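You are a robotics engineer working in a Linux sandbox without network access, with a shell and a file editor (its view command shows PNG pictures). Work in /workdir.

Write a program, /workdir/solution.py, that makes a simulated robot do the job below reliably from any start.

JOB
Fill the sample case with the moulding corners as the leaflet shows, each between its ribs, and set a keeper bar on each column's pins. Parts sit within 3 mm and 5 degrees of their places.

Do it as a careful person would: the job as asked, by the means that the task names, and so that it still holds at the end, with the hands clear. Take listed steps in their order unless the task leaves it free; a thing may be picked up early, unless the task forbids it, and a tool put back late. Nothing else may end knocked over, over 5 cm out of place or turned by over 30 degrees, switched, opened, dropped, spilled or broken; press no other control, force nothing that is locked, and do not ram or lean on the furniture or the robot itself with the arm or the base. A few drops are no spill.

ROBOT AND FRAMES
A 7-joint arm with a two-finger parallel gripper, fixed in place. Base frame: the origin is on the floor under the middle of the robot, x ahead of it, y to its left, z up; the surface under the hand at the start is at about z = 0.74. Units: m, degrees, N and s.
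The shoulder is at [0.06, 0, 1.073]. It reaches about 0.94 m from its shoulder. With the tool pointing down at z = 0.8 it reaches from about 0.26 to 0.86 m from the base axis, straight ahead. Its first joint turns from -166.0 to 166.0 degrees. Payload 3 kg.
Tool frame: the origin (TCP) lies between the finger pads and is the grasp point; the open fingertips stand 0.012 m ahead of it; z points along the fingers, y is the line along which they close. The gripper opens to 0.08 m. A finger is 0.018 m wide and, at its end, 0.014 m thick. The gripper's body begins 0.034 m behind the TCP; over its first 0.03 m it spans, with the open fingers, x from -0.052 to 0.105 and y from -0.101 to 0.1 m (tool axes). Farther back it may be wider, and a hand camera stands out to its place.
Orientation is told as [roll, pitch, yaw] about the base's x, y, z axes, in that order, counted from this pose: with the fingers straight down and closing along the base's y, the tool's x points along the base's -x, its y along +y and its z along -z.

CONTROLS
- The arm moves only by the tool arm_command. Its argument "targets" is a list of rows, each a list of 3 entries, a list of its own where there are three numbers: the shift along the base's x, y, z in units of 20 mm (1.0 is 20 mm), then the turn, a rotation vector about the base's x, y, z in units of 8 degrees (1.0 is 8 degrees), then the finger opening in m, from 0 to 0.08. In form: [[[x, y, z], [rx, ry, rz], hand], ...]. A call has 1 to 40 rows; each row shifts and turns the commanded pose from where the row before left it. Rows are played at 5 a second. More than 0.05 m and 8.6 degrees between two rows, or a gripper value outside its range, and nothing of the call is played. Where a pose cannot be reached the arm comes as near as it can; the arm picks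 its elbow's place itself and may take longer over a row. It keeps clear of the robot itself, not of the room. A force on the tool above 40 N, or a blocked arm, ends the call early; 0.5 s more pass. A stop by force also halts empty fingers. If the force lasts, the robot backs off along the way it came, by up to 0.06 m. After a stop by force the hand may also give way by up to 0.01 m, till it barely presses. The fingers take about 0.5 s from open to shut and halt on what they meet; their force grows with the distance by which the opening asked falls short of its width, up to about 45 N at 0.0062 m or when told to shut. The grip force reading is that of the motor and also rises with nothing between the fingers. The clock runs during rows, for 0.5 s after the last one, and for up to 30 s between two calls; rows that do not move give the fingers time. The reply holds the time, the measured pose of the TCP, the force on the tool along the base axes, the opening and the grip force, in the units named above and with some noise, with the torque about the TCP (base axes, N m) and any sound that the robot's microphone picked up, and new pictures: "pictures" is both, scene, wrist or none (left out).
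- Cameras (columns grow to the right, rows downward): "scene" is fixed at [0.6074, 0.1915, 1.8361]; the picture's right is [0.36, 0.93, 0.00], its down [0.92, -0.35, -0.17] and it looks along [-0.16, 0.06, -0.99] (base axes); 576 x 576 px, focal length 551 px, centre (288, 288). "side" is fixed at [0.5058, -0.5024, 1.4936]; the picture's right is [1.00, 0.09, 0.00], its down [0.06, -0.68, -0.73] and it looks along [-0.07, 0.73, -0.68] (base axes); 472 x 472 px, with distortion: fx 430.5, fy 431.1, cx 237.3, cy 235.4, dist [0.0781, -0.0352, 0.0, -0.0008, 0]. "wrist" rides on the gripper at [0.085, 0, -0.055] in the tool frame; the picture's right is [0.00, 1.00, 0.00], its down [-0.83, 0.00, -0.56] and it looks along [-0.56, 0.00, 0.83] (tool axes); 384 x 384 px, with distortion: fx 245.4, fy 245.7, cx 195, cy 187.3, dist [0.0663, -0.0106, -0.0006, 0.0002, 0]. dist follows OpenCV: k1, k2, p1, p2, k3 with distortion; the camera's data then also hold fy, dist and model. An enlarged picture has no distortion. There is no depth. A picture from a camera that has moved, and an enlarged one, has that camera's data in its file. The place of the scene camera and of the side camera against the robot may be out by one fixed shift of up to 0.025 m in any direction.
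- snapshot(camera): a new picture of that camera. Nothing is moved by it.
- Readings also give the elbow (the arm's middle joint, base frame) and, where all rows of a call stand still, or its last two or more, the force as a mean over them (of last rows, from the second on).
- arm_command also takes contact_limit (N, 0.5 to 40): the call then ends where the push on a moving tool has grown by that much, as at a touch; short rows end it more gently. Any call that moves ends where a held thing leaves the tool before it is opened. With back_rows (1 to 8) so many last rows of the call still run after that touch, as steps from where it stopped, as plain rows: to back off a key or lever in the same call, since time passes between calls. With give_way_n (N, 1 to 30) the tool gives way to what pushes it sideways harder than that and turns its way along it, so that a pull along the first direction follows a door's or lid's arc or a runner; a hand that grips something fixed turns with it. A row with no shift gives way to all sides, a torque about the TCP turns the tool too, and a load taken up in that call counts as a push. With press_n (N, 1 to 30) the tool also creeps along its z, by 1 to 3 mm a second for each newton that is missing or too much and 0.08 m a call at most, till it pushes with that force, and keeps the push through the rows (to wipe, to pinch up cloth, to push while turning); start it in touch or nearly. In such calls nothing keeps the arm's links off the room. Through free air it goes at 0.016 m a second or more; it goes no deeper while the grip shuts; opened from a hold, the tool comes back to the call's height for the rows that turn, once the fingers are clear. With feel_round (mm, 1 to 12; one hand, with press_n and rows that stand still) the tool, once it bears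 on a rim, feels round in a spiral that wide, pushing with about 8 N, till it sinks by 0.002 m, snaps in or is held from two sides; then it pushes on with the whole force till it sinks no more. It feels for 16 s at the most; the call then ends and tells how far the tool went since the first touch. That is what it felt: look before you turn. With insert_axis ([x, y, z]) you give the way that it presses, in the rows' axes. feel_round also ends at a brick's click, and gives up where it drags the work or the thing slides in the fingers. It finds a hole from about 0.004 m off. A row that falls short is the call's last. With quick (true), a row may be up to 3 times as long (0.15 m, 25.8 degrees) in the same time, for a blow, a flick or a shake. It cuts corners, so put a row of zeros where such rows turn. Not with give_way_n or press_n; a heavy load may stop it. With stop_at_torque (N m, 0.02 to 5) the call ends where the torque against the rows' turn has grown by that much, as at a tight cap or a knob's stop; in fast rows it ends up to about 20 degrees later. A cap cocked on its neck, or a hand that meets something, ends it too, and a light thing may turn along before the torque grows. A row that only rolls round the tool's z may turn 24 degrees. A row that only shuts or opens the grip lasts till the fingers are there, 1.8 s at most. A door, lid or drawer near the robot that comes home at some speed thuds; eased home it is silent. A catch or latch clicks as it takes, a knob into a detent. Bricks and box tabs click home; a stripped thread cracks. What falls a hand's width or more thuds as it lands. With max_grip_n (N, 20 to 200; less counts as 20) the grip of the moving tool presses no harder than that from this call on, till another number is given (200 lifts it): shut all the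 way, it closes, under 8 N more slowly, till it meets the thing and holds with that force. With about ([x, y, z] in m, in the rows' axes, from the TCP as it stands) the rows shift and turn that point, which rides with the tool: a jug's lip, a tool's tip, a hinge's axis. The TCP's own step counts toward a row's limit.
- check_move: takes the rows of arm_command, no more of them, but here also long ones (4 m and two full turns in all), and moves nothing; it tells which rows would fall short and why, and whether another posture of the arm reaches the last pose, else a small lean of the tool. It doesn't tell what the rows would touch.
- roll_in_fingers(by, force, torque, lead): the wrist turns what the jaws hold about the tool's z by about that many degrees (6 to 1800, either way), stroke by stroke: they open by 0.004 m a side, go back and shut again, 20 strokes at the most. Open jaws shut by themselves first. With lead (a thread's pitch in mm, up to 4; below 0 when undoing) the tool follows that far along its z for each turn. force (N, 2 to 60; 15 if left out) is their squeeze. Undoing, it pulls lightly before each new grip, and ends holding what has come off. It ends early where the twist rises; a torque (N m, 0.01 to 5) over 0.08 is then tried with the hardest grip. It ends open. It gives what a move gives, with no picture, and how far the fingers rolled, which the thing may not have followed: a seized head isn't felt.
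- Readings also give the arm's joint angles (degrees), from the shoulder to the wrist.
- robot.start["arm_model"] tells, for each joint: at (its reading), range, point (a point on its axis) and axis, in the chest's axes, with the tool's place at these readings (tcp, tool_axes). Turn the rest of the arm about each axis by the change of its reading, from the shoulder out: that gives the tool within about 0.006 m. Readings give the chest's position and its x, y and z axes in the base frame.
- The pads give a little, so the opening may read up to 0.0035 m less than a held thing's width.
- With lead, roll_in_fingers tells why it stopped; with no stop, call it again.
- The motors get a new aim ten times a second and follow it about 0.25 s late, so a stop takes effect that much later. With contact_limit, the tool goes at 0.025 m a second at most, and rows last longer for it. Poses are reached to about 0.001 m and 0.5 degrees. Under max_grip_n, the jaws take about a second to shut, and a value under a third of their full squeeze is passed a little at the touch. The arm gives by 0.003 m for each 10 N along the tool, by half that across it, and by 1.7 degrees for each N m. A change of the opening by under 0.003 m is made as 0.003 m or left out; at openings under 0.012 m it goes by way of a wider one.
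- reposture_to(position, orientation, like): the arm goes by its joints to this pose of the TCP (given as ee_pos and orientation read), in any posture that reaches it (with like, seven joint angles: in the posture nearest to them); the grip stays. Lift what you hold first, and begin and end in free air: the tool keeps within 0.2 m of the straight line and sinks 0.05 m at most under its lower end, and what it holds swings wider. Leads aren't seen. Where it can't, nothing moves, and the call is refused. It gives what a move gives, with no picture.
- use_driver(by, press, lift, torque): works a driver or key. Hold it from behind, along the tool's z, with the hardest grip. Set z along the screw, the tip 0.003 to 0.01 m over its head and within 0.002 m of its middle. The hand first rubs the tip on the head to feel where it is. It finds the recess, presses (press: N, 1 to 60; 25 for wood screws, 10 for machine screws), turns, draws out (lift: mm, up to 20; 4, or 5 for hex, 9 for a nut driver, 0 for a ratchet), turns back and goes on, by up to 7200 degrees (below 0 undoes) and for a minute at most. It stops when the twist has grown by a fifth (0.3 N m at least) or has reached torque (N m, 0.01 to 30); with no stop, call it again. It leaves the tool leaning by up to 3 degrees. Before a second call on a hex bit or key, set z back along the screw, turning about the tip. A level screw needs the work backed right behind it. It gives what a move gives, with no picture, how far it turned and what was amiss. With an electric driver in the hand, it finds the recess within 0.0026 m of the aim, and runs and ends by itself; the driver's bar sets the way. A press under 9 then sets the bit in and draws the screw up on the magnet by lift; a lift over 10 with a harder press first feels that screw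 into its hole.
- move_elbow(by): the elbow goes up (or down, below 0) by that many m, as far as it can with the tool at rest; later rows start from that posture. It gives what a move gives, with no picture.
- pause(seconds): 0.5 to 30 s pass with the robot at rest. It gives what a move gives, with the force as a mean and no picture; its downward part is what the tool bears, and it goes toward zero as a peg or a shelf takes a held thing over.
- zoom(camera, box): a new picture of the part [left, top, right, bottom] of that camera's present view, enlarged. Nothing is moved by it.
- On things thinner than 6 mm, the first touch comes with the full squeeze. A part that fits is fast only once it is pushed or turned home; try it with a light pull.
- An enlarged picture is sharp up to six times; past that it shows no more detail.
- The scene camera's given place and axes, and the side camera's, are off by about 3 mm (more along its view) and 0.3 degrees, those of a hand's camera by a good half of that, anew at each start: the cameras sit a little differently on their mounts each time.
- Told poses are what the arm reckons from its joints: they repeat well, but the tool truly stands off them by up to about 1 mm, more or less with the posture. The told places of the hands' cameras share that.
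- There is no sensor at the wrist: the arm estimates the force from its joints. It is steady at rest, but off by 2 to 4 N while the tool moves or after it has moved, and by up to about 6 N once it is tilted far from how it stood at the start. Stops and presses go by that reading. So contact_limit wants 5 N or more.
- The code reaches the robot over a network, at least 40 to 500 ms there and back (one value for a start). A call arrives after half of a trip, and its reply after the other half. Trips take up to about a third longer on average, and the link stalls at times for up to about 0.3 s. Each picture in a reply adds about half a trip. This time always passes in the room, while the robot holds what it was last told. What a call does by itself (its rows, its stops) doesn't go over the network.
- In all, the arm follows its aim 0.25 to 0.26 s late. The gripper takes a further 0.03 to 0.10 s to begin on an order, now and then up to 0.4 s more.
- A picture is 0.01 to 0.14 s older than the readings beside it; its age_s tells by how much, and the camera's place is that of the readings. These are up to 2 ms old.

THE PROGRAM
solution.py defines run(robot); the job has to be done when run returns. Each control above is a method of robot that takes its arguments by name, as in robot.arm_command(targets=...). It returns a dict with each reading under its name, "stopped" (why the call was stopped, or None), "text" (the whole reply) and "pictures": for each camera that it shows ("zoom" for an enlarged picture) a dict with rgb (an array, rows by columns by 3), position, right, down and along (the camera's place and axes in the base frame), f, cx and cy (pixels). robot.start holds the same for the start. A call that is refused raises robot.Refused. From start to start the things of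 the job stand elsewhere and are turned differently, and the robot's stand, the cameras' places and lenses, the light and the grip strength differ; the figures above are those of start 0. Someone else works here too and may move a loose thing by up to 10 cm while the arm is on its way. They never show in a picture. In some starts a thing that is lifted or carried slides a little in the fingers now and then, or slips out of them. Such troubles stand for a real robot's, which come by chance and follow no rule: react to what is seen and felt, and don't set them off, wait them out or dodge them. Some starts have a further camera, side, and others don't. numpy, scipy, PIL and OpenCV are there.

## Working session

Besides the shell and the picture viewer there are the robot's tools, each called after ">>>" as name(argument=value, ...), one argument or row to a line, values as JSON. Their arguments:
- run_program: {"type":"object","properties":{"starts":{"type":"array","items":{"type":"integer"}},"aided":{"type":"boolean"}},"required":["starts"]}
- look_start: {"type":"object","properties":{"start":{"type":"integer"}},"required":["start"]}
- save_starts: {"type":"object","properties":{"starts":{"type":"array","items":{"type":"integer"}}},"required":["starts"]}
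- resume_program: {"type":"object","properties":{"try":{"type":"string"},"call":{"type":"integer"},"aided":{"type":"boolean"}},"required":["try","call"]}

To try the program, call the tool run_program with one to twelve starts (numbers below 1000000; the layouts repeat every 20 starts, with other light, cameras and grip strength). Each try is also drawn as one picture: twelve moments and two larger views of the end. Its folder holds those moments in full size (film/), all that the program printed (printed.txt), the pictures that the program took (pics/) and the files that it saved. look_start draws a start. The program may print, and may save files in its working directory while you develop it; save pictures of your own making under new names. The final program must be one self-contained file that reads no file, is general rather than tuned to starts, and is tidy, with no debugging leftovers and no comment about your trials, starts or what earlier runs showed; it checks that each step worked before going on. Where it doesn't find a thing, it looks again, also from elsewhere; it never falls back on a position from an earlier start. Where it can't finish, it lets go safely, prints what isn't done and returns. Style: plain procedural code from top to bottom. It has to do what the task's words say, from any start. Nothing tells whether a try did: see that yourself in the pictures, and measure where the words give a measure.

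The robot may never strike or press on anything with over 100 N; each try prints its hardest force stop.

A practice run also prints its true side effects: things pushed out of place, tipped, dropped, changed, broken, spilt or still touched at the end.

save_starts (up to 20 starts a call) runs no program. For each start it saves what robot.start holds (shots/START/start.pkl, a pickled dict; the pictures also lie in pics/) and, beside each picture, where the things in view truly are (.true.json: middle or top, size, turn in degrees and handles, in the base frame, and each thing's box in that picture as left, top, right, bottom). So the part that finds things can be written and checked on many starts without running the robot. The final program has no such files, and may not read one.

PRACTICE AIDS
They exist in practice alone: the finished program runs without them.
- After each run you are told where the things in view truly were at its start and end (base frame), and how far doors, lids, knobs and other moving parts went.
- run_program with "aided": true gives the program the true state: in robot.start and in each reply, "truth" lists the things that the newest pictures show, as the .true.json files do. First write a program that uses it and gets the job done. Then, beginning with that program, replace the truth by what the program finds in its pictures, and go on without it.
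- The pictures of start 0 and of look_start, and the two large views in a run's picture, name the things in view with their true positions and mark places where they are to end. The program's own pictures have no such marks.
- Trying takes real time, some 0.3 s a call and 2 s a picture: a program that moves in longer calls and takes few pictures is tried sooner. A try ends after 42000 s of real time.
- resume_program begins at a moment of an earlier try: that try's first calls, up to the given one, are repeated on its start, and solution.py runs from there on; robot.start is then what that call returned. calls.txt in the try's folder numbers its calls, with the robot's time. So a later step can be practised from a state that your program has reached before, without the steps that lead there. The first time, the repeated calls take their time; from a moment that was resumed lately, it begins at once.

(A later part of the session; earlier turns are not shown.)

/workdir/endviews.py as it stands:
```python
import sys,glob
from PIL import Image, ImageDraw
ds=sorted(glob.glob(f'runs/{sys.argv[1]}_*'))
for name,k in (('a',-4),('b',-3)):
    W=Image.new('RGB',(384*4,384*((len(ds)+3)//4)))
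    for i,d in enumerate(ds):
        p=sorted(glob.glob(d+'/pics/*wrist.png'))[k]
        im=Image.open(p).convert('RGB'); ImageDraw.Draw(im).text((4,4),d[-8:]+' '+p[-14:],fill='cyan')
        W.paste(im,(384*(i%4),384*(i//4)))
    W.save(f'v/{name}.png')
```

>>> run_program(
  starts=[300,301,303,304,305,306,307,308,309,310],
)

```text
start 300: the program ran to its end; ended at 914 s after 394 calls; force stops 0; side effects: none; picture: runs/035_start300/film.png
truly, at the start (base frame, m): flat black corner sample middle [0.231, 0.405, 0.76], turned -45.0 degrees; flat white corner sample middle [0.489, 0.032, 0.76], turned 135.0 degrees; flat gold corner sample middle [0.288, 0.462, 0.76], turned -45.0 degrees; flat red corner sample middle [0.547, 0.09, 0.76], turned -45.0 degrees; flat brown corner sample middle [0.27, 0.593, 0.76], turned -45.0 degrees; keeper bar middle [0.124, 0.565, 0.757], turned -45.0 degrees; round red corner sample middle [0.677, 0.072, 0.76], turned 135.0 degrees; round brown corner sample middle [0.174, 0.348, 0.76], turned -45.0 degrees; round black corner sample middle [0.659, 0.202, 0.76], turned -45.0 degrees; round gold corner sample middle [0.156, 0.479, 0.76], turned -45.0 degrees; round white corner sample middle [0.564, -0.042, 0.76], turned 135.0 degrees; keeper bar middle [0.697, -0.008, 0.757], turned -45.0 degrees; stepped white corner sample middle [0.212, 0.534, 0.76], turned -45.0 degrees; stepped gold corner sample middle [0.619, 0.014, 0.76], turned -45.0 degrees; stepped brown corner sample middle [0.342, 0.516, 0.76], turned -45.0 degrees; stepped black corner sample middle [0.101, 0.423, 0.76], turned 135.0 degrees
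truly, at the end (base frame, m): flat black corner sample middle [0.414, 0.413, 0.77], turned -45.0 degrees; flat white corner sample middle [0.379, 0.378, 0.77], turned -46.0 degrees; flat gold corner sample middle [0.346, 0.345, 0.77], turned -45.0 degrees; flat red corner sample middle [0.311, 0.31, 0.77], turned -45.0 degrees; flat brown corner sample middle [0.277, 0.277, 0.77], turned -46.0 degrees; keeper bar middle [0.345, 0.343, 0.785], turned -45.0 degrees; round red corner sample middle [0.483, 0.341, 0.77], turned -45.0 degrees; round brown corner sample middle [0.448, 0.307, 0.77], turned -45.0 degrees; round black corner sample middle [0.415, 0.273, 0.77], turned -46.0 degrees; round gold corner sample middle [0.38, 0.239, 0.77], turned -45.0 degrees; round white corner sample middle [0.346, 0.205, 0.77], turned -45.0 degrees; keeper bar middle [0.416, 0.273, 0.785], turned -45.0 degrees; stepped white corner sample middle [0.552, 0.269, 0.77], turned -45.0 degrees; stepped gold corner sample middle [0.519, 0.235, 0.77], turned -45.0 degrees; stepped brown corner sample middle [0.484, 0.201, 0.77], turned -46.0 degrees; stepped black corner sample middle [0.45, 0.167, 0.77], turned -45.0 degrees
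Done: the 15 corners and the 3 keeper bars are in place.

start 301: the program ran to its end; ended at 857 s after 389 calls; force stops 0; side effects: none; picture: runs/035_start301/film.png
truly, at the start (base frame, m): flat black corner sample middle [0.196, 0.441, 0.76], turned -45.0 degrees; flat white corner sample middle [0.453, 0.067, 0.76], turned 135.0 degrees; flat gold corner sample middle [0.253, 0.497, 0.76], turned -45.0 degrees; flat red corner sample middle [0.511, 0.125, 0.76], turned -45.0 degrees; flat brown corner sample middle [0.235, 0.628, 0.76], turned -45.0 degrees; keeper bar middle [0.088, 0.6, 0.757], turned -45.0 degrees; round red corner sample middle [0.642, 0.107, 0.76], turned 135.0 degrees; round brown corner sample middle [0.138, 0.383, 0.76], turned -45.0 degrees; round black corner sample middle [0.623, 0.237, 0.76], turned -45.0 degrees; round gold corner sample middle [0.121, 0.514, 0.76], turned -45.0 degrees; round white corner sample middle [0.528, -0.006, 0.76], turned 135.0 degrees; keeper bar middle [0.661, 0.028, 0.757], turned -45.0 degrees; stepped white corner sample middle [0.176, 0.569, 0.76], turned -45.0 degrees; stepped gold corner sample middle [0.584, 0.049, 0.76], turned -45.0 degrees; stepped brown corner sample middle [0.307, 0.552, 0.76], turned -45.0 degrees; stepped black corner sample middle [0.066, 0.459, 0.76], turned 135.0 degrees
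truly, at the end (base frame, m): flat black corner sample middle [0.378, 0.448, 0.77], turned -45.0 degrees; flat white corner sample middle [0.343, 0.414, 0.77], turned -45.0 degrees; flat gold corner sample middle [0.31, 0.381, 0.77], turned -45.0 degrees; flat red corner sample middle [0.277, 0.346, 0.77], turned -45.0 degrees; flat brown corner sample middle [0.241, 0.312, 0.77], turned -45.0 degrees; keeper bar middle [0.379, 0.309, 0.785], turned -45.0 degrees; round red corner sample middle [0.448, 0.377, 0.77], turned -45.0 degrees; round brown corner sample middle [0.413, 0.342, 0.77], turned -45.0 degrees; round black corner sample middle [0.379, 0.309, 0.77], turned -45.0 degrees; round gold corner sample middle [0.345, 0.274, 0.77], turned -45.0 degrees; round white corner sample middle [0.311, 0.24, 0.77], turned -45.0 degrees; keeper bar middle [0.309, 0.379, 0.785], turned -45.0 degrees; stepped white corner sample middle [0.517, 0.305, 0.77], turned -45.0 degrees; stepped gold corner sample middle [0.483, 0.271, 0.77], turned -45.0 degrees; stepped brown corner sample middle [0.45, 0.237, 0.77], turned -45.0 degrees; stepped black corner sample middle [0.416, 0.204, 0.77], turned -45.0 degrees
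Done: the 15 corners and the 3 keeper bars are in place.

start 303: the program ran to its end; ended at 1198 s after 500 calls; force stops 1, the hardest at 40 N; side effects: none; picture: runs/035_start303/film.png
truly, at the start (base frame, m): flat black corner sample middle [0.196, 0.441, 0.76], turned -45.0 degrees; flat white corner sample middle [0.453, 0.067, 0.76], turned 135.0 degrees; flat gold corner sample middle [0.253, 0.497, 0.76], turned -45.0 degrees; flat red corner sample middle [0.511, 0.125, 0.76], turned -45.0 degrees; flat brown corner sample middle [0.235, 0.628, 0.76], turned -45.0 degrees; keeper bar middle [0.088, 0.6, 0.757], turned -45.0 degrees; round red corner sample middle [0.642, 0.107, 0.76], turned 135.0 degrees; round brown corner sample middle [0.138, 0.383, 0.76], turned -45.0 degrees; round black corner sample middle [0.623, 0.237, 0.76], turned -45.0 degrees; round gold corner sample middle [0.121, 0.514, 0.76], turned -45.0 degrees; round white corner sample middle [0.528, -0.006, 0.76], turned 135.0 degrees; keeper bar middle [0.661, 0.028, 0.757], turned -45.0 degrees; stepped white corner sample middle [0.176, 0.569, 0.76], turned -45.0 degrees; stepped gold corner sample middle [0.584, 0.049, 0.76], turned -45.0 degrees; stepped brown corner sample middle [0.307, 0.552, 0.76], turned -45.0 degrees; stepped black corner sample middle [0.066, 0.459, 0.76], turned 135.0 degrees
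truly, at the end (base frame, m): flat black corner sample middle [0.378, 0.449, 0.77], turned -45.0 degrees; flat white corner sample middle [0.344, 0.414, 0.77], turned -45.0 degrees; flat gold corner sample middle [0.31, 0.38, 0.77], turned -45.0 degrees; flat red corner sample middle [0.276, 0.347, 0.77], turned -45.0 degrees; flat brown corner sample middle [0.242, 0.313, 0.77], turned -45.0 degrees; keeper bar middle [0.38, 0.309, 0.785], turned -45.0 degrees; round red corner sample middle [0.448, 0.376, 0.77], turned -45.0 degrees; round brown corner sample middle [0.414, 0.342, 0.77], turned -45.0 degrees; round black corner sample middle [0.379, 0.309, 0.77], turned -45.0 degrees; round gold corner sample middle [0.345, 0.275, 0.77], turned -45.0 degrees; round white corner sample middle [0.311, 0.241, 0.77], turned -45.0 degrees; keeper bar middle [0.309, 0.38, 0.785], turned -45.0 degrees; stepped white corner sample middle [0.518, 0.306, 0.77], turned -45.0 degrees; stepped gold corner sample middle [0.484, 0.271, 0.77], turned -45.0 degrees; stepped brown corner sample middle [0.45, 0.238, 0.77], turned -45.0 degrees; stepped black corner sample middle [0.416, 0.203, 0.77], turned -45.0 degrees
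flat gold corner: it has slid too far in the fingers
round black corner: it has slid too far in the fingers
round black corner: the jaws closed to 20 mm
stepped white corner: the jaws closed to 0 mm
stepped white corner: it slipped out of the fingers
stepped red corner: it slipped out of the fingers
Done: the 15 corners and the 3 keeper bars are in place.

start 304: the program ran to its end; ended at 952 s after 380 calls; force stops 0; side effects: none; picture: runs/035_start304/film.png
truly, at the start (base frame, m): flat black corner sample middle [0.231, 0.617, 0.76], turned -45.0 degrees; flat white corner sample middle [0.489, 0.244, 0.76], turned 135.0 degrees; flat gold corner sample middle [0.288, 0.674, 0.76], turned -45.0 degrees; flat red corner sample middle [0.547, 0.302, 0.76], turned -45.0 degrees; flat brown corner sample middle [0.27, 0.805, 0.76], turned -45.0 degrees; keeper bar middle [0.124, 0.777, 0.757], turned -45.0 degrees; round red corner sample middle [0.677, 0.284, 0.76], turned 135.0 degrees; round brown corner sample middle [0.174, 0.56, 0.76], turned -45.0 degrees; round black corner sample middle [0.659, 0.414, 0.76], turned -45.0 degrees; round gold corner sample middle [0.156, 0.691, 0.76], turned -45.0 degrees; round white corner sample middle [0.564, 0.171, 0.76], turned 135.0 degrees; keeper bar middle [0.697, 0.204, 0.757], turned -45.0 degrees; stepped white corner sample middle [0.212, 0.746, 0.76], turned -45.0 degrees; stepped gold corner sample middle [0.619, 0.226, 0.76], turned -45.0 degrees; stepped brown corner sample middle [0.342, 0.729, 0.76], turned -45.0 degrees; stepped black corner sample middle [0.101, 0.635, 0.76], turned 135.0 degrees
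truly, at the end (base frame, m): flat black corner sample middle [0.413, 0.625, 0.77], turned -45.0 degrees; flat white corner sample middle [0.379, 0.59, 0.77], turned -45.0 degrees; flat gold corner sample middle [0.345, 0.557, 0.77], turned -45.0 degrees; flat red corner sample middle [0.311, 0.524, 0.77], turned -45.0 degrees; flat brown corner sample middle [0.278, 0.489, 0.77], turned -45.0 degrees; keeper bar middle [0.345, 0.556, 0.785], turned -45.0 degrees; round red corner sample middle [0.482, 0.553, 0.77], turned -45.0 degrees; round brown corner sample middle [0.449, 0.52, 0.77], turned -45.0 degrees; round black corner sample middle [0.414, 0.486, 0.77], turned -46.0 degrees; round gold corner sample middle [0.381, 0.451, 0.77], turned -45.0 degrees; round white corner sample middle [0.347, 0.418, 0.77], turned -45.0 degrees; keeper bar middle [0.415, 0.486, 0.785], turned -45.0 degrees; stepped white corner sample middle [0.553, 0.482, 0.77], turned -45.0 degrees; stepped gold corner sample middle [0.519, 0.448, 0.77], turned -45.0 degrees; stepped brown corner sample middle [0.485, 0.414, 0.77], turned -45.0 degrees; stepped black corner sample middle [0.451, 0.38, 0.77], turned -45.0 degrees
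Done: the 15 corners and the 3 keeper bars are in place.

start 305: the program ran to its end; ended at 854 s after 378 calls; force stops 0; side effects: none; picture: runs/035_start305/film.png
truly, at the start (base frame, m): flat black corner sample middle [0.196, 0.441, 0.76], turned -45.0 degrees; flat white corner sample middle [0.453, 0.067, 0.76], turned 135.0 degrees; flat gold corner sample middle [0.253, 0.497, 0.76], turned -45.0 degrees; flat red corner sample middle [0.511, 0.125, 0.76], turned -45.0 degrees; flat brown corner sample middle [0.235, 0.628, 0.76], turned -45.0 degrees; keeper bar middle [0.088, 0.6, 0.757], turned -45.0 degrees; round red corner sample middle [0.642, 0.107, 0.76], turned 135.0 degrees; round brown corner sample middle [0.138, 0.383, 0.76], turned -45.0 degrees; round black corner sample middle [0.623, 0.237, 0.76], turned -45.0 degrees; round gold corner sample middle [0.121, 0.514, 0.76], turned -45.0 degrees; round white corner sample middle [0.528, -0.006, 0.76], turned 135.0 degrees; keeper bar middle [0.661, 0.028, 0.757], turned -45.0 degrees; stepped white corner sample middle [0.176, 0.569, 0.76], turned -45.0 degrees; stepped gold corner sample middle [0.584, 0.049, 0.76], turned -45.0 degrees; stepped brown corner sample middle [0.307, 0.552, 0.76], turned -45.0 degrees; stepped black corner sample middle [0.066, 0.459, 0.76], turned 135.0 degrees
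truly, at the end (base frame, m): flat black corner sample middle [0.378, 0.448, 0.77], turned -46.0 degrees; flat white corner sample middle [0.344, 0.415, 0.77], turned -45.0 degrees; flat gold corner sample middle [0.309, 0.381, 0.77], turned -45.0 degrees; flat red corner sample middle [0.277, 0.347, 0.77], turned -45.0 degrees; flat brown corner sample middle [0.242, 0.312, 0.77], turned -46.0 degrees; keeper bar middle [0.309, 0.38, 0.785], turned -45.0 degrees; round red corner sample middle [0.448, 0.377, 0.77], turned -46.0 degrees; round brown corner sample middle [0.414, 0.342, 0.77], turned -45.0 degrees; round black corner sample middle [0.38, 0.309, 0.77], turned -45.0 degrees; round gold corner sample middle [0.345, 0.274, 0.77], turned -44.0 degrees; round white corner sample middle [0.312, 0.241, 0.77], turned -44.0 degrees; keeper bar middle [0.38, 0.309, 0.785], turned -45.0 degrees; stepped white corner sample middle [0.517, 0.305, 0.77], turned -45.0 degrees; stepped gold corner sample middle [0.483, 0.27, 0.77], turned -45.0 degrees; stepped brown corner sample middle [0.45, 0.236, 0.77], turned -45.0 degrees; stepped black corner sample middle [0.416, 0.203, 0.77], turned -45.0 degrees
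Done: the 15 corners and the 3 keeper bars are in place.

start 306: the program ran to its end; ended at 851 s after 378 calls; force stops 1, the hardest at 40 N; side effects: none; picture: runs/035_start306/film.png
truly, at the start (base frame, m): flat black corner sample middle [0.231, 0.405, 0.76], turned -45.0 degrees; flat white corner sample middle [0.489, 0.032, 0.76], turned 135.0 degrees; flat gold corner sample middle [0.288, 0.462, 0.76], turned -45.0 degrees; flat red corner sample middle [0.547, 0.09, 0.76], turned -45.0 degrees; flat brown corner sample middle [0.27, 0.593, 0.76], turned -45.0 degrees; keeper bar middle [0.124, 0.565, 0.757], turned -45.0 degrees; round red corner sample middle [0.677, 0.072, 0.76], turned 135.0 degrees; round brown corner sample middle [0.174, 0.348, 0.76], turned -45.0 degrees; round black corner sample middle [0.659, 0.202, 0.76], turned -45.0 degrees; round gold corner sample middle [0.156, 0.479, 0.76], turned -45.0 degrees; round white corner sample middle [0.564, -0.042, 0.76], turned 135.0 degrees; keeper bar middle [0.697, -0.008, 0.757], turned -45.0 degrees; stepped white corner sample middle [0.212, 0.534, 0.76], turned -45.0 degrees; stepped gold corner sample middle [0.619, 0.014, 0.76], turned -45.0 degrees; stepped brown corner sample middle [0.342, 0.516, 0.76], turned -45.0 degrees; stepped black corner sample middle [0.101, 0.423, 0.76], turned 135.0 degrees
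truly, at the end (base frame, m): flat black corner sample middle [0.413, 0.413, 0.77], turned -45.0 degrees; flat white corner sample middle [0.379, 0.378, 0.77], turned -45.0 degrees; flat gold corner sample middle [0.345, 0.345, 0.77], turned -46.0 degrees; flat red corner sample middle [0.311, 0.311, 0.77], turned -45.0 degrees; flat brown corner sample middle [0.277, 0.277, 0.77], turned -45.0 degrees; keeper bar middle [0.345, 0.344, 0.785], turned -45.0 degrees; round red corner sample middle [0.483, 0.342, 0.77], turned -45.0 degrees; round brown corner sample middle [0.448, 0.307, 0.77], turned -45.0 degrees; round black corner sample middle [0.415, 0.273, 0.77], turned -45.0 degrees; round gold corner sample middle [0.381, 0.24, 0.77], turned -45.0 degrees; round white corner sample middle [0.346, 0.205, 0.77], turned -45.0 degrees; keeper bar middle [0.415, 0.274, 0.785], turned -45.0 degrees; stepped white corner sample middle [0.552, 0.27, 0.77], turned -45.0 degrees; stepped gold corner sample middle [0.518, 0.236, 0.77], turned -45.0 degrees; stepped brown corner sample middle [0.485, 0.202, 0.77], turned -44.0 degrees; stepped black corner sample middle [0.451, 0.168, 0.77], turned -45.0 degrees
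Done: the 15 corners and the 3 keeper bars are in place.

start 307: the program ran to its end; ended at 831 s after 382 calls; force stops 0; side effects: none; picture: runs/035_start307/film.png
truly, at the start (base frame, m): flat black corner sample middle [0.231, 0.476, 0.76], turned -45.0 degrees; flat white corner sample middle [0.489, 0.102, 0.76], turned 135.0 degrees; flat gold corner sample middle [0.288, 0.533, 0.76], turned -45.0 degrees; flat red corner sample middle [0.547, 0.161, 0.76], turned -45.0 degrees; flat brown corner sample middle [0.27, 0.663, 0.76], turned -45.0 degrees; keeper bar middle [0.124, 0.636, 0.757], turned -45.0 degrees; round red corner sample middle [0.677, 0.142, 0.76], turned 135.0 degrees; round brown corner sample middle [0.174, 0.418, 0.76], turned -45.0 degrees; round black corner sample middle [0.659, 0.273, 0.76], turned -45.0 degrees; round gold corner sample middle [0.156, 0.549, 0.76], turned -45.0 degrees; round white corner sample middle [0.564, 0.029, 0.76], turned 135.0 degrees; keeper bar middle [0.697, 0.063, 0.757], turned -45.0 degrees; stepped white corner sample middle [0.212, 0.605, 0.76], turned -45.0 degrees; stepped gold corner sample middle [0.619, 0.084, 0.76], turned -45.0 degrees; stepped brown corner sample middle [0.342, 0.587, 0.76], turned -45.0 degrees; stepped black corner sample middle [0.101, 0.494, 0.76], turned 135.0 degrees
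truly, at the end (base frame, m): flat black corner sample middle [0.413, 0.483, 0.77], turned -45.0 degrees; flat white corner sample middle [0.379, 0.449, 0.77], turned -46.0 degrees; flat gold corner sample middle [0.345, 0.415, 0.77], turned -45.0 degrees; flat red corner sample middle [0.312, 0.381, 0.77], turned -46.0 degrees; flat brown corner sample middle [0.277, 0.347, 0.77], turned -45.0 degrees; keeper bar middle [0.344, 0.415, 0.785], turned -45.0 degrees; round red corner sample middle [0.482, 0.411, 0.77], turned -45.0 degrees; round brown corner sample middle [0.448, 0.378, 0.77], turned -45.0 degrees; round black corner sample middle [0.414, 0.343, 0.77], turned -45.0 degrees; round gold corner sample middle [0.381, 0.31, 0.77], turned -45.0 degrees; round white corner sample middle [0.347, 0.276, 0.77], turned -45.0 degrees; keeper bar middle [0.415, 0.344, 0.785], turned -45.0 degrees; stepped white corner sample middle [0.553, 0.34, 0.77], turned -45.0 degrees; stepped gold corner sample middle [0.518, 0.306, 0.77], turned -45.0 degrees; stepped brown corner sample middle [0.485, 0.272, 0.77], turned -45.0 degrees; stepped black corner sample middle [0.451, 0.237, 0.77], turned -45.0 degrees
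Done: the 15 corners and the 3 keeper bars are in place.

start 308: the program ran to its end; ended at 814 s after 381 calls; force stops 0; side effects: none; picture: runs/035_start308/film.png
truly, at the start (base frame, m): flat black corner sample middle [0.196, 0.582, 0.76], turned -45.0 degrees; flat white corner sample middle [0.453, 0.209, 0.76], turned 135.0 degrees; flat gold corner sample middle [0.253, 0.639, 0.76], turned -45.0 degrees; flat red corner sample middle [0.511, 0.267, 0.76], turned -45.0 degrees; flat brown corner sample middle [0.235, 0.769, 0.76], turned -45.0 degrees; keeper bar middle [0.088, 0.742, 0.757], turned -45.0 degrees; round red corner sample middle [0.642, 0.248, 0.76], turned 135.0 degrees; round brown corner sample middle [0.138, 0.524, 0.76], turned -45.0 degrees; round black corner sample middle [0.65, 0.37, 0.76], turned -155.0 degrees; round gold corner sample middle [0.121, 0.655, 0.76], turned -45.0 degrees; round white corner sample middle [0.528, 0.135, 0.76], turned 135.0 degrees; keeper bar middle [0.661, 0.169, 0.757], turned -45.0 degrees; stepped white corner sample middle [0.176, 0.711, 0.76], turned -45.0 degrees; stepped gold corner sample middle [0.584, 0.19, 0.76], turned -45.0 degrees; stepped brown corner sample middle [0.307, 0.693, 0.76], turned -45.0 degrees; stepped black corner sample middle [0.066, 0.6, 0.76], turned 135.0 degrees
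truly, at the end (base frame, m): flat black corner sample middle [0.377, 0.59, 0.77], turned -45.0 degrees; flat white corner sample middle [0.344, 0.556, 0.77], turned -45.0 degrees; flat gold corner sample middle [0.31, 0.522, 0.77], turned -45.0 degrees; flat red corner sample middle [0.275, 0.488, 0.77], turned -46.0 degrees; flat brown corner sample middle [0.243, 0.454, 0.77], turned -45.0 degrees; keeper bar middle [0.38, 0.451, 0.785], turned -45.0 degrees; round red corner sample middle [0.447, 0.518, 0.77], turned -46.0 degrees; round brown corner sample middle [0.413, 0.484, 0.77], turned -45.0 degrees; round black corner sample middle [0.38, 0.451, 0.77], turned -45.0 degrees; round gold corner sample middle [0.345, 0.416, 0.77], turned -45.0 degrees; round white corner sample middle [0.311, 0.382, 0.77], turned -45.0 degrees; keeper bar middle [0.309, 0.522, 0.785], turned -45.0 degrees; stepped white corner sample middle [0.517, 0.447, 0.77], turned -45.0 degrees; stepped gold corner sample middle [0.484, 0.412, 0.77], turned -45.0 degrees; stepped brown corner sample middle [0.448, 0.379, 0.77], turned -45.0 degrees; stepped black corner sample middle [0.415, 0.345, 0.77], turned -45.0 degrees
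Done: the 15 corners and the 3 keeper bars are in place.

start 309: the program ran to its end; ended at 1026 s after 386 calls; force stops 0; side effects: none; picture: runs/035_start309/film.png
truly, at the start (base frame, m): flat black corner sample middle [0.231, 0.617, 0.76], turned -45.0 degrees; flat white corner sample middle [0.489, 0.244, 0.76], turned 135.0 degrees; flat gold corner sample middle [0.288, 0.674, 0.76], turned -45.0 degrees; flat red corner sample middle [0.547, 0.302, 0.76], turned -45.0 degrees; flat brown corner sample middle [0.27, 0.805, 0.76], turned -45.0 degrees; keeper bar middle [0.124, 0.777, 0.757], turned -45.0 degrees; round red corner sample middle [0.677, 0.284, 0.76], turned 135.0 degrees; round brown corner sample middle [0.174, 0.56, 0.76], turned -45.0 degrees; round black corner sample middle [0.659, 0.414, 0.76], turned -45.0 degrees; round gold corner sample middle [0.156, 0.691, 0.76], turned -45.0 degrees; round white corner sample middle [0.564, 0.171, 0.76], turned 135.0 degrees; keeper bar middle [0.697, 0.204, 0.757], turned -45.0 degrees; stepped white corner sample middle [0.212, 0.746, 0.76], turned -45.0 degrees; stepped gold corner sample middle [0.619, 0.226, 0.76], turned -45.0 degrees; stepped brown corner sample middle [0.342, 0.729, 0.76], turned -45.0 degrees; stepped black corner sample middle [0.101, 0.635, 0.76], turned 135.0 degrees
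truly, at the end (base frame, m): flat black corner sample middle [0.414, 0.625, 0.77], turned -46.0 degrees; flat white corner sample middle [0.378, 0.591, 0.77], turned -45.0 degrees; flat gold corner sample middle [0.346, 0.556, 0.77], turned -46.0 degrees; flat red corner sample middle [0.311, 0.523, 0.77], turned -46.0 degrees; flat brown corner sample middle [0.277, 0.49, 0.77], turned -45.0 degrees; keeper bar middle [0.415, 0.486, 0.785], turned -45.0 degrees; round red corner sample middle [0.482, 0.553, 0.77], turned -45.0 degrees; round brown corner sample middle [0.45, 0.52, 0.77], turned -45.0 degrees; round black corner sample middle [0.415, 0.485, 0.77], turned -45.0 degrees; round gold corner sample middle [0.381, 0.452, 0.77], turned -45.0 degrees; round white corner sample middle [0.347, 0.417, 0.77], turned -45.0 degrees; keeper bar middle [0.345, 0.556, 0.785], turned -45.0 degrees; stepped white corner sample middle [0.552, 0.481, 0.77], turned -45.0 degrees; stepped gold corner sample middle [0.519, 0.448, 0.77], turned -45.0 degrees; stepped brown corner sample middle [0.484, 0.414, 0.77], turned -45.0 degrees; stepped black corner sample middle [0.451, 0.38, 0.77], turned -45.0 degrees
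Done: the 15 corners and the 3 keeper bars are in place.

start 310: the program ran to its end; ended at 900 s after 380 calls; force stops 0; side effects: none; picture: runs/035_start310/film.png
truly, at the start (base frame, m): flat black corner sample middle [0.196, 0.511, 0.76], turned -45.0 degrees; flat white corner sample middle [0.453, 0.138, 0.76], turned 135.0 degrees; flat gold corner sample middle [0.253, 0.568, 0.76], turned -45.0 degrees; flat red corner sample middle [0.511, 0.196, 0.76], turned -45.0 degrees; flat brown corner sample middle [0.235, 0.699, 0.76], turned -45.0 degrees; keeper bar middle [0.088, 0.671, 0.757], turned -45.0 degrees; round red corner sample middle [0.642, 0.178, 0.76], turned 135.0 degrees; round brown corner sample middle [0.138, 0.454, 0.76], turned -45.0 degrees; round black corner sample middle [0.623, 0.308, 0.76], turned -45.0 degrees; round gold corner sample middle [0.121, 0.585, 0.76], turned -45.0 degrees; round white corner sample middle [0.528, 0.065, 0.76], turned 135.0 degrees; keeper bar middle [0.661, 0.098, 0.757], turned -45.0 degrees; stepped white corner sample middle [0.176, 0.64, 0.76], turned -45.0 degrees; stepped gold corner sample middle [0.584, 0.12, 0.76], turned -45.0 degrees; stepped brown corner sample middle [0.307, 0.622, 0.76], turned -45.0 degrees; stepped black corner sample middle [0.066, 0.529, 0.76], turned 135.0 degrees
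truly, at the end (base frame, m): flat black corner sample middle [0.378, 0.519, 0.77], turned -45.0 degrees; flat white corner sample middle [0.344, 0.486, 0.77], turned -45.0 degrees; flat gold corner sample middle [0.31, 0.451, 0.77], turned -45.0 degrees; flat red corner sample middle [0.277, 0.417, 0.77], turned -44.0 degrees; flat brown corner sample middle [0.243, 0.384, 0.77], turned -45.0 degrees; keeper bar middle [0.38, 0.379, 0.785], turned -45.0 degrees; round red corner sample middle [0.448, 0.448, 0.77], turned -45.0 degrees; round brown corner sample middle [0.413, 0.413, 0.77], turned -45.0 degrees; round black corner sample middle [0.379, 0.379, 0.77], turned -45.0 degrees; round gold corner sample middle [0.346, 0.346, 0.77], turned -45.0 degrees; round white corner sample middle [0.311, 0.311, 0.77], turned -45.0 degrees; keeper bar middle [0.31, 0.451, 0.785], turned -45.0 degrees; stepped white corner sample middle [0.517, 0.376, 0.77], turned -45.0 degrees; stepped gold corner sample middle [0.484, 0.342, 0.77], turned -45.0 degrees; stepped brown corner sample middle [0.449, 0.308, 0.77], turned -45.0 degrees; stepped black corner sample middle [0.415, 0.274, 0.77], turned -45.0 degrees
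Done: the 15 corners and the 3 keeper bars are in place.
```

```bash
cd /workdir && python endviews.py 035 && cmp solution.py runs/035_start310/solution.py && echo same; for k in "slipped out" "slid too far" "closed to" "cannot be made out"; do echo "$k: $(cat runs/03[05]_*/printed.txt | grep -c "$k") in $(grep -l "$k" runs/03[05]_*/printed.txt | wc -l)"; done; grep -l "corner:\|column:" runs/03[05]_*/printed.txt | wc -l
```

```text
same
slipped out: 13 in 6
slid too far: 3 in 2
closed to: 4 in 3
cannot be made out: 1 in 1
7
```

View /workdir/v/a.png

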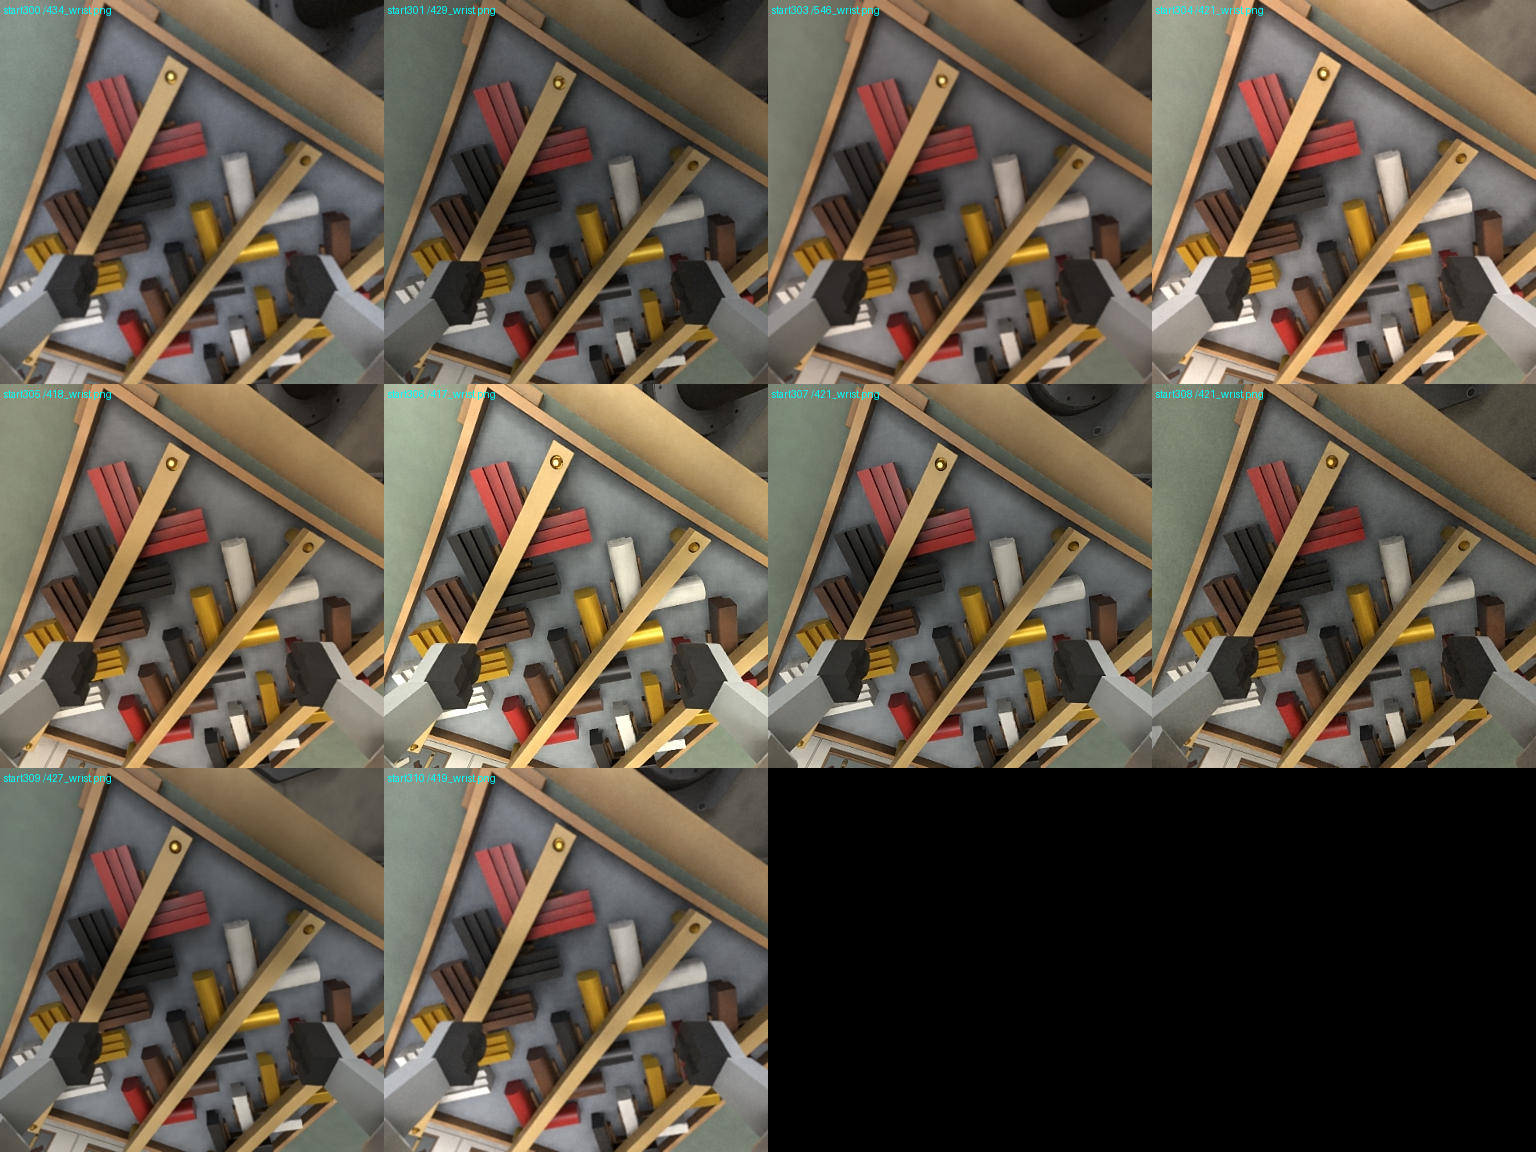

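View /workdir/v/b.png

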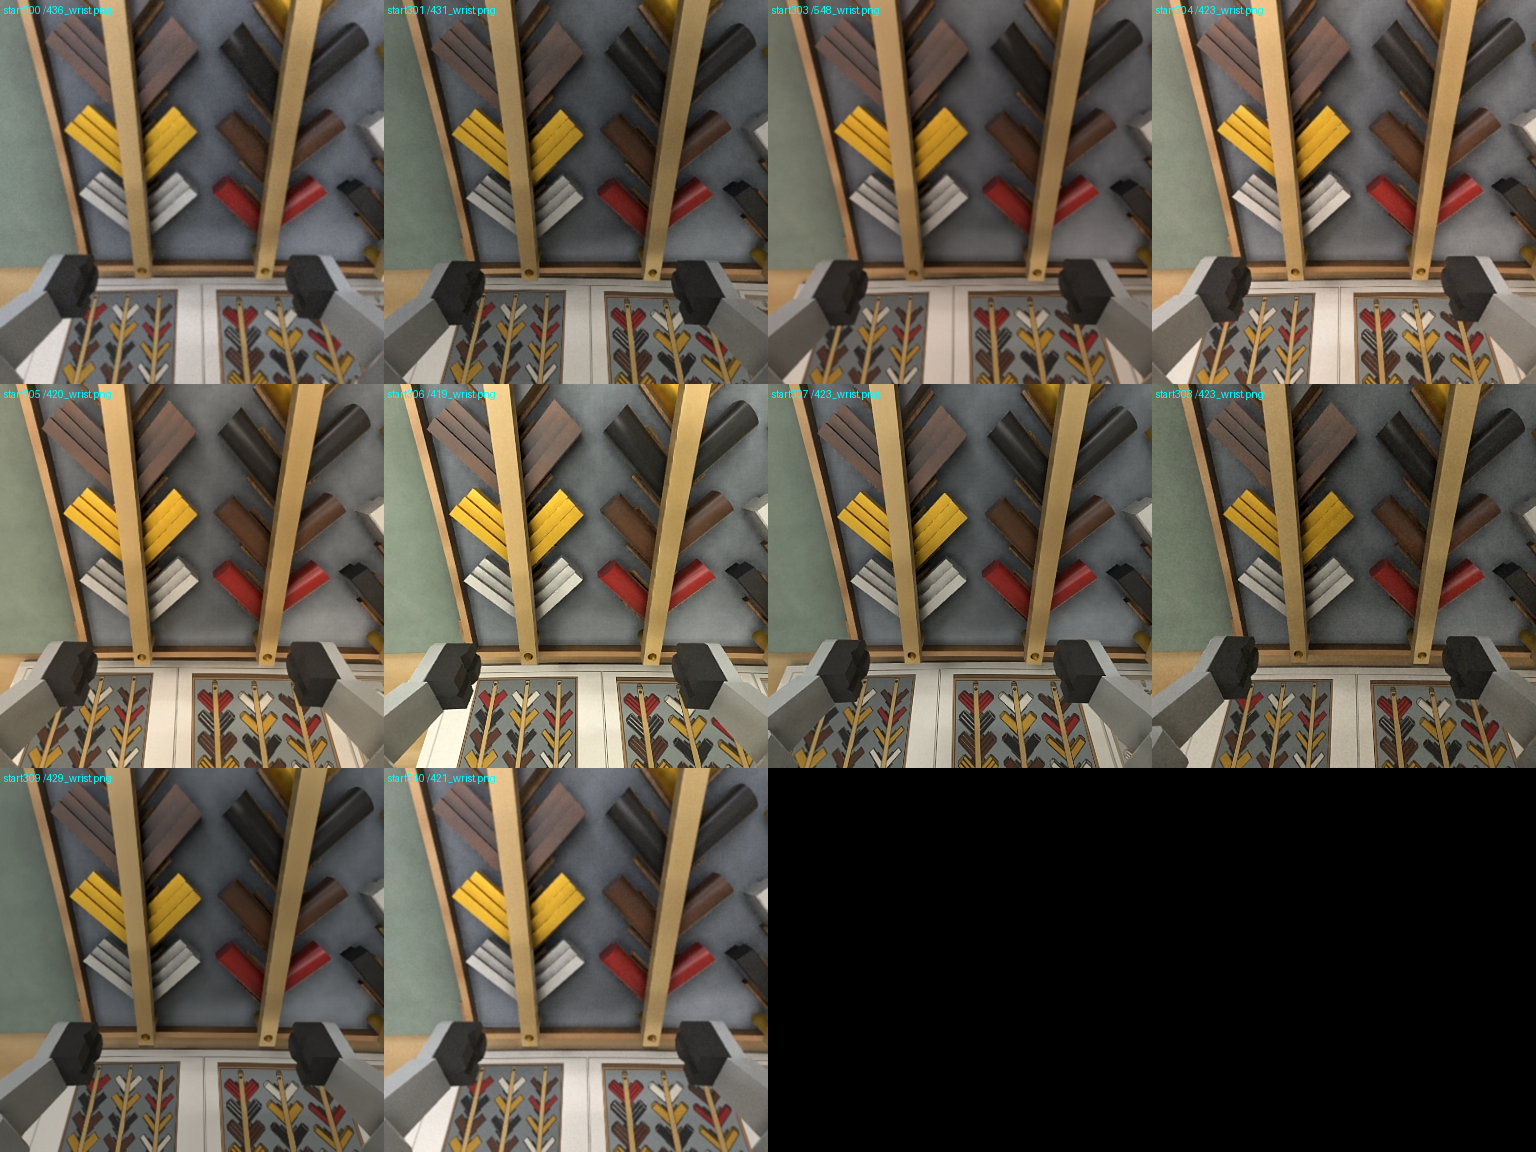

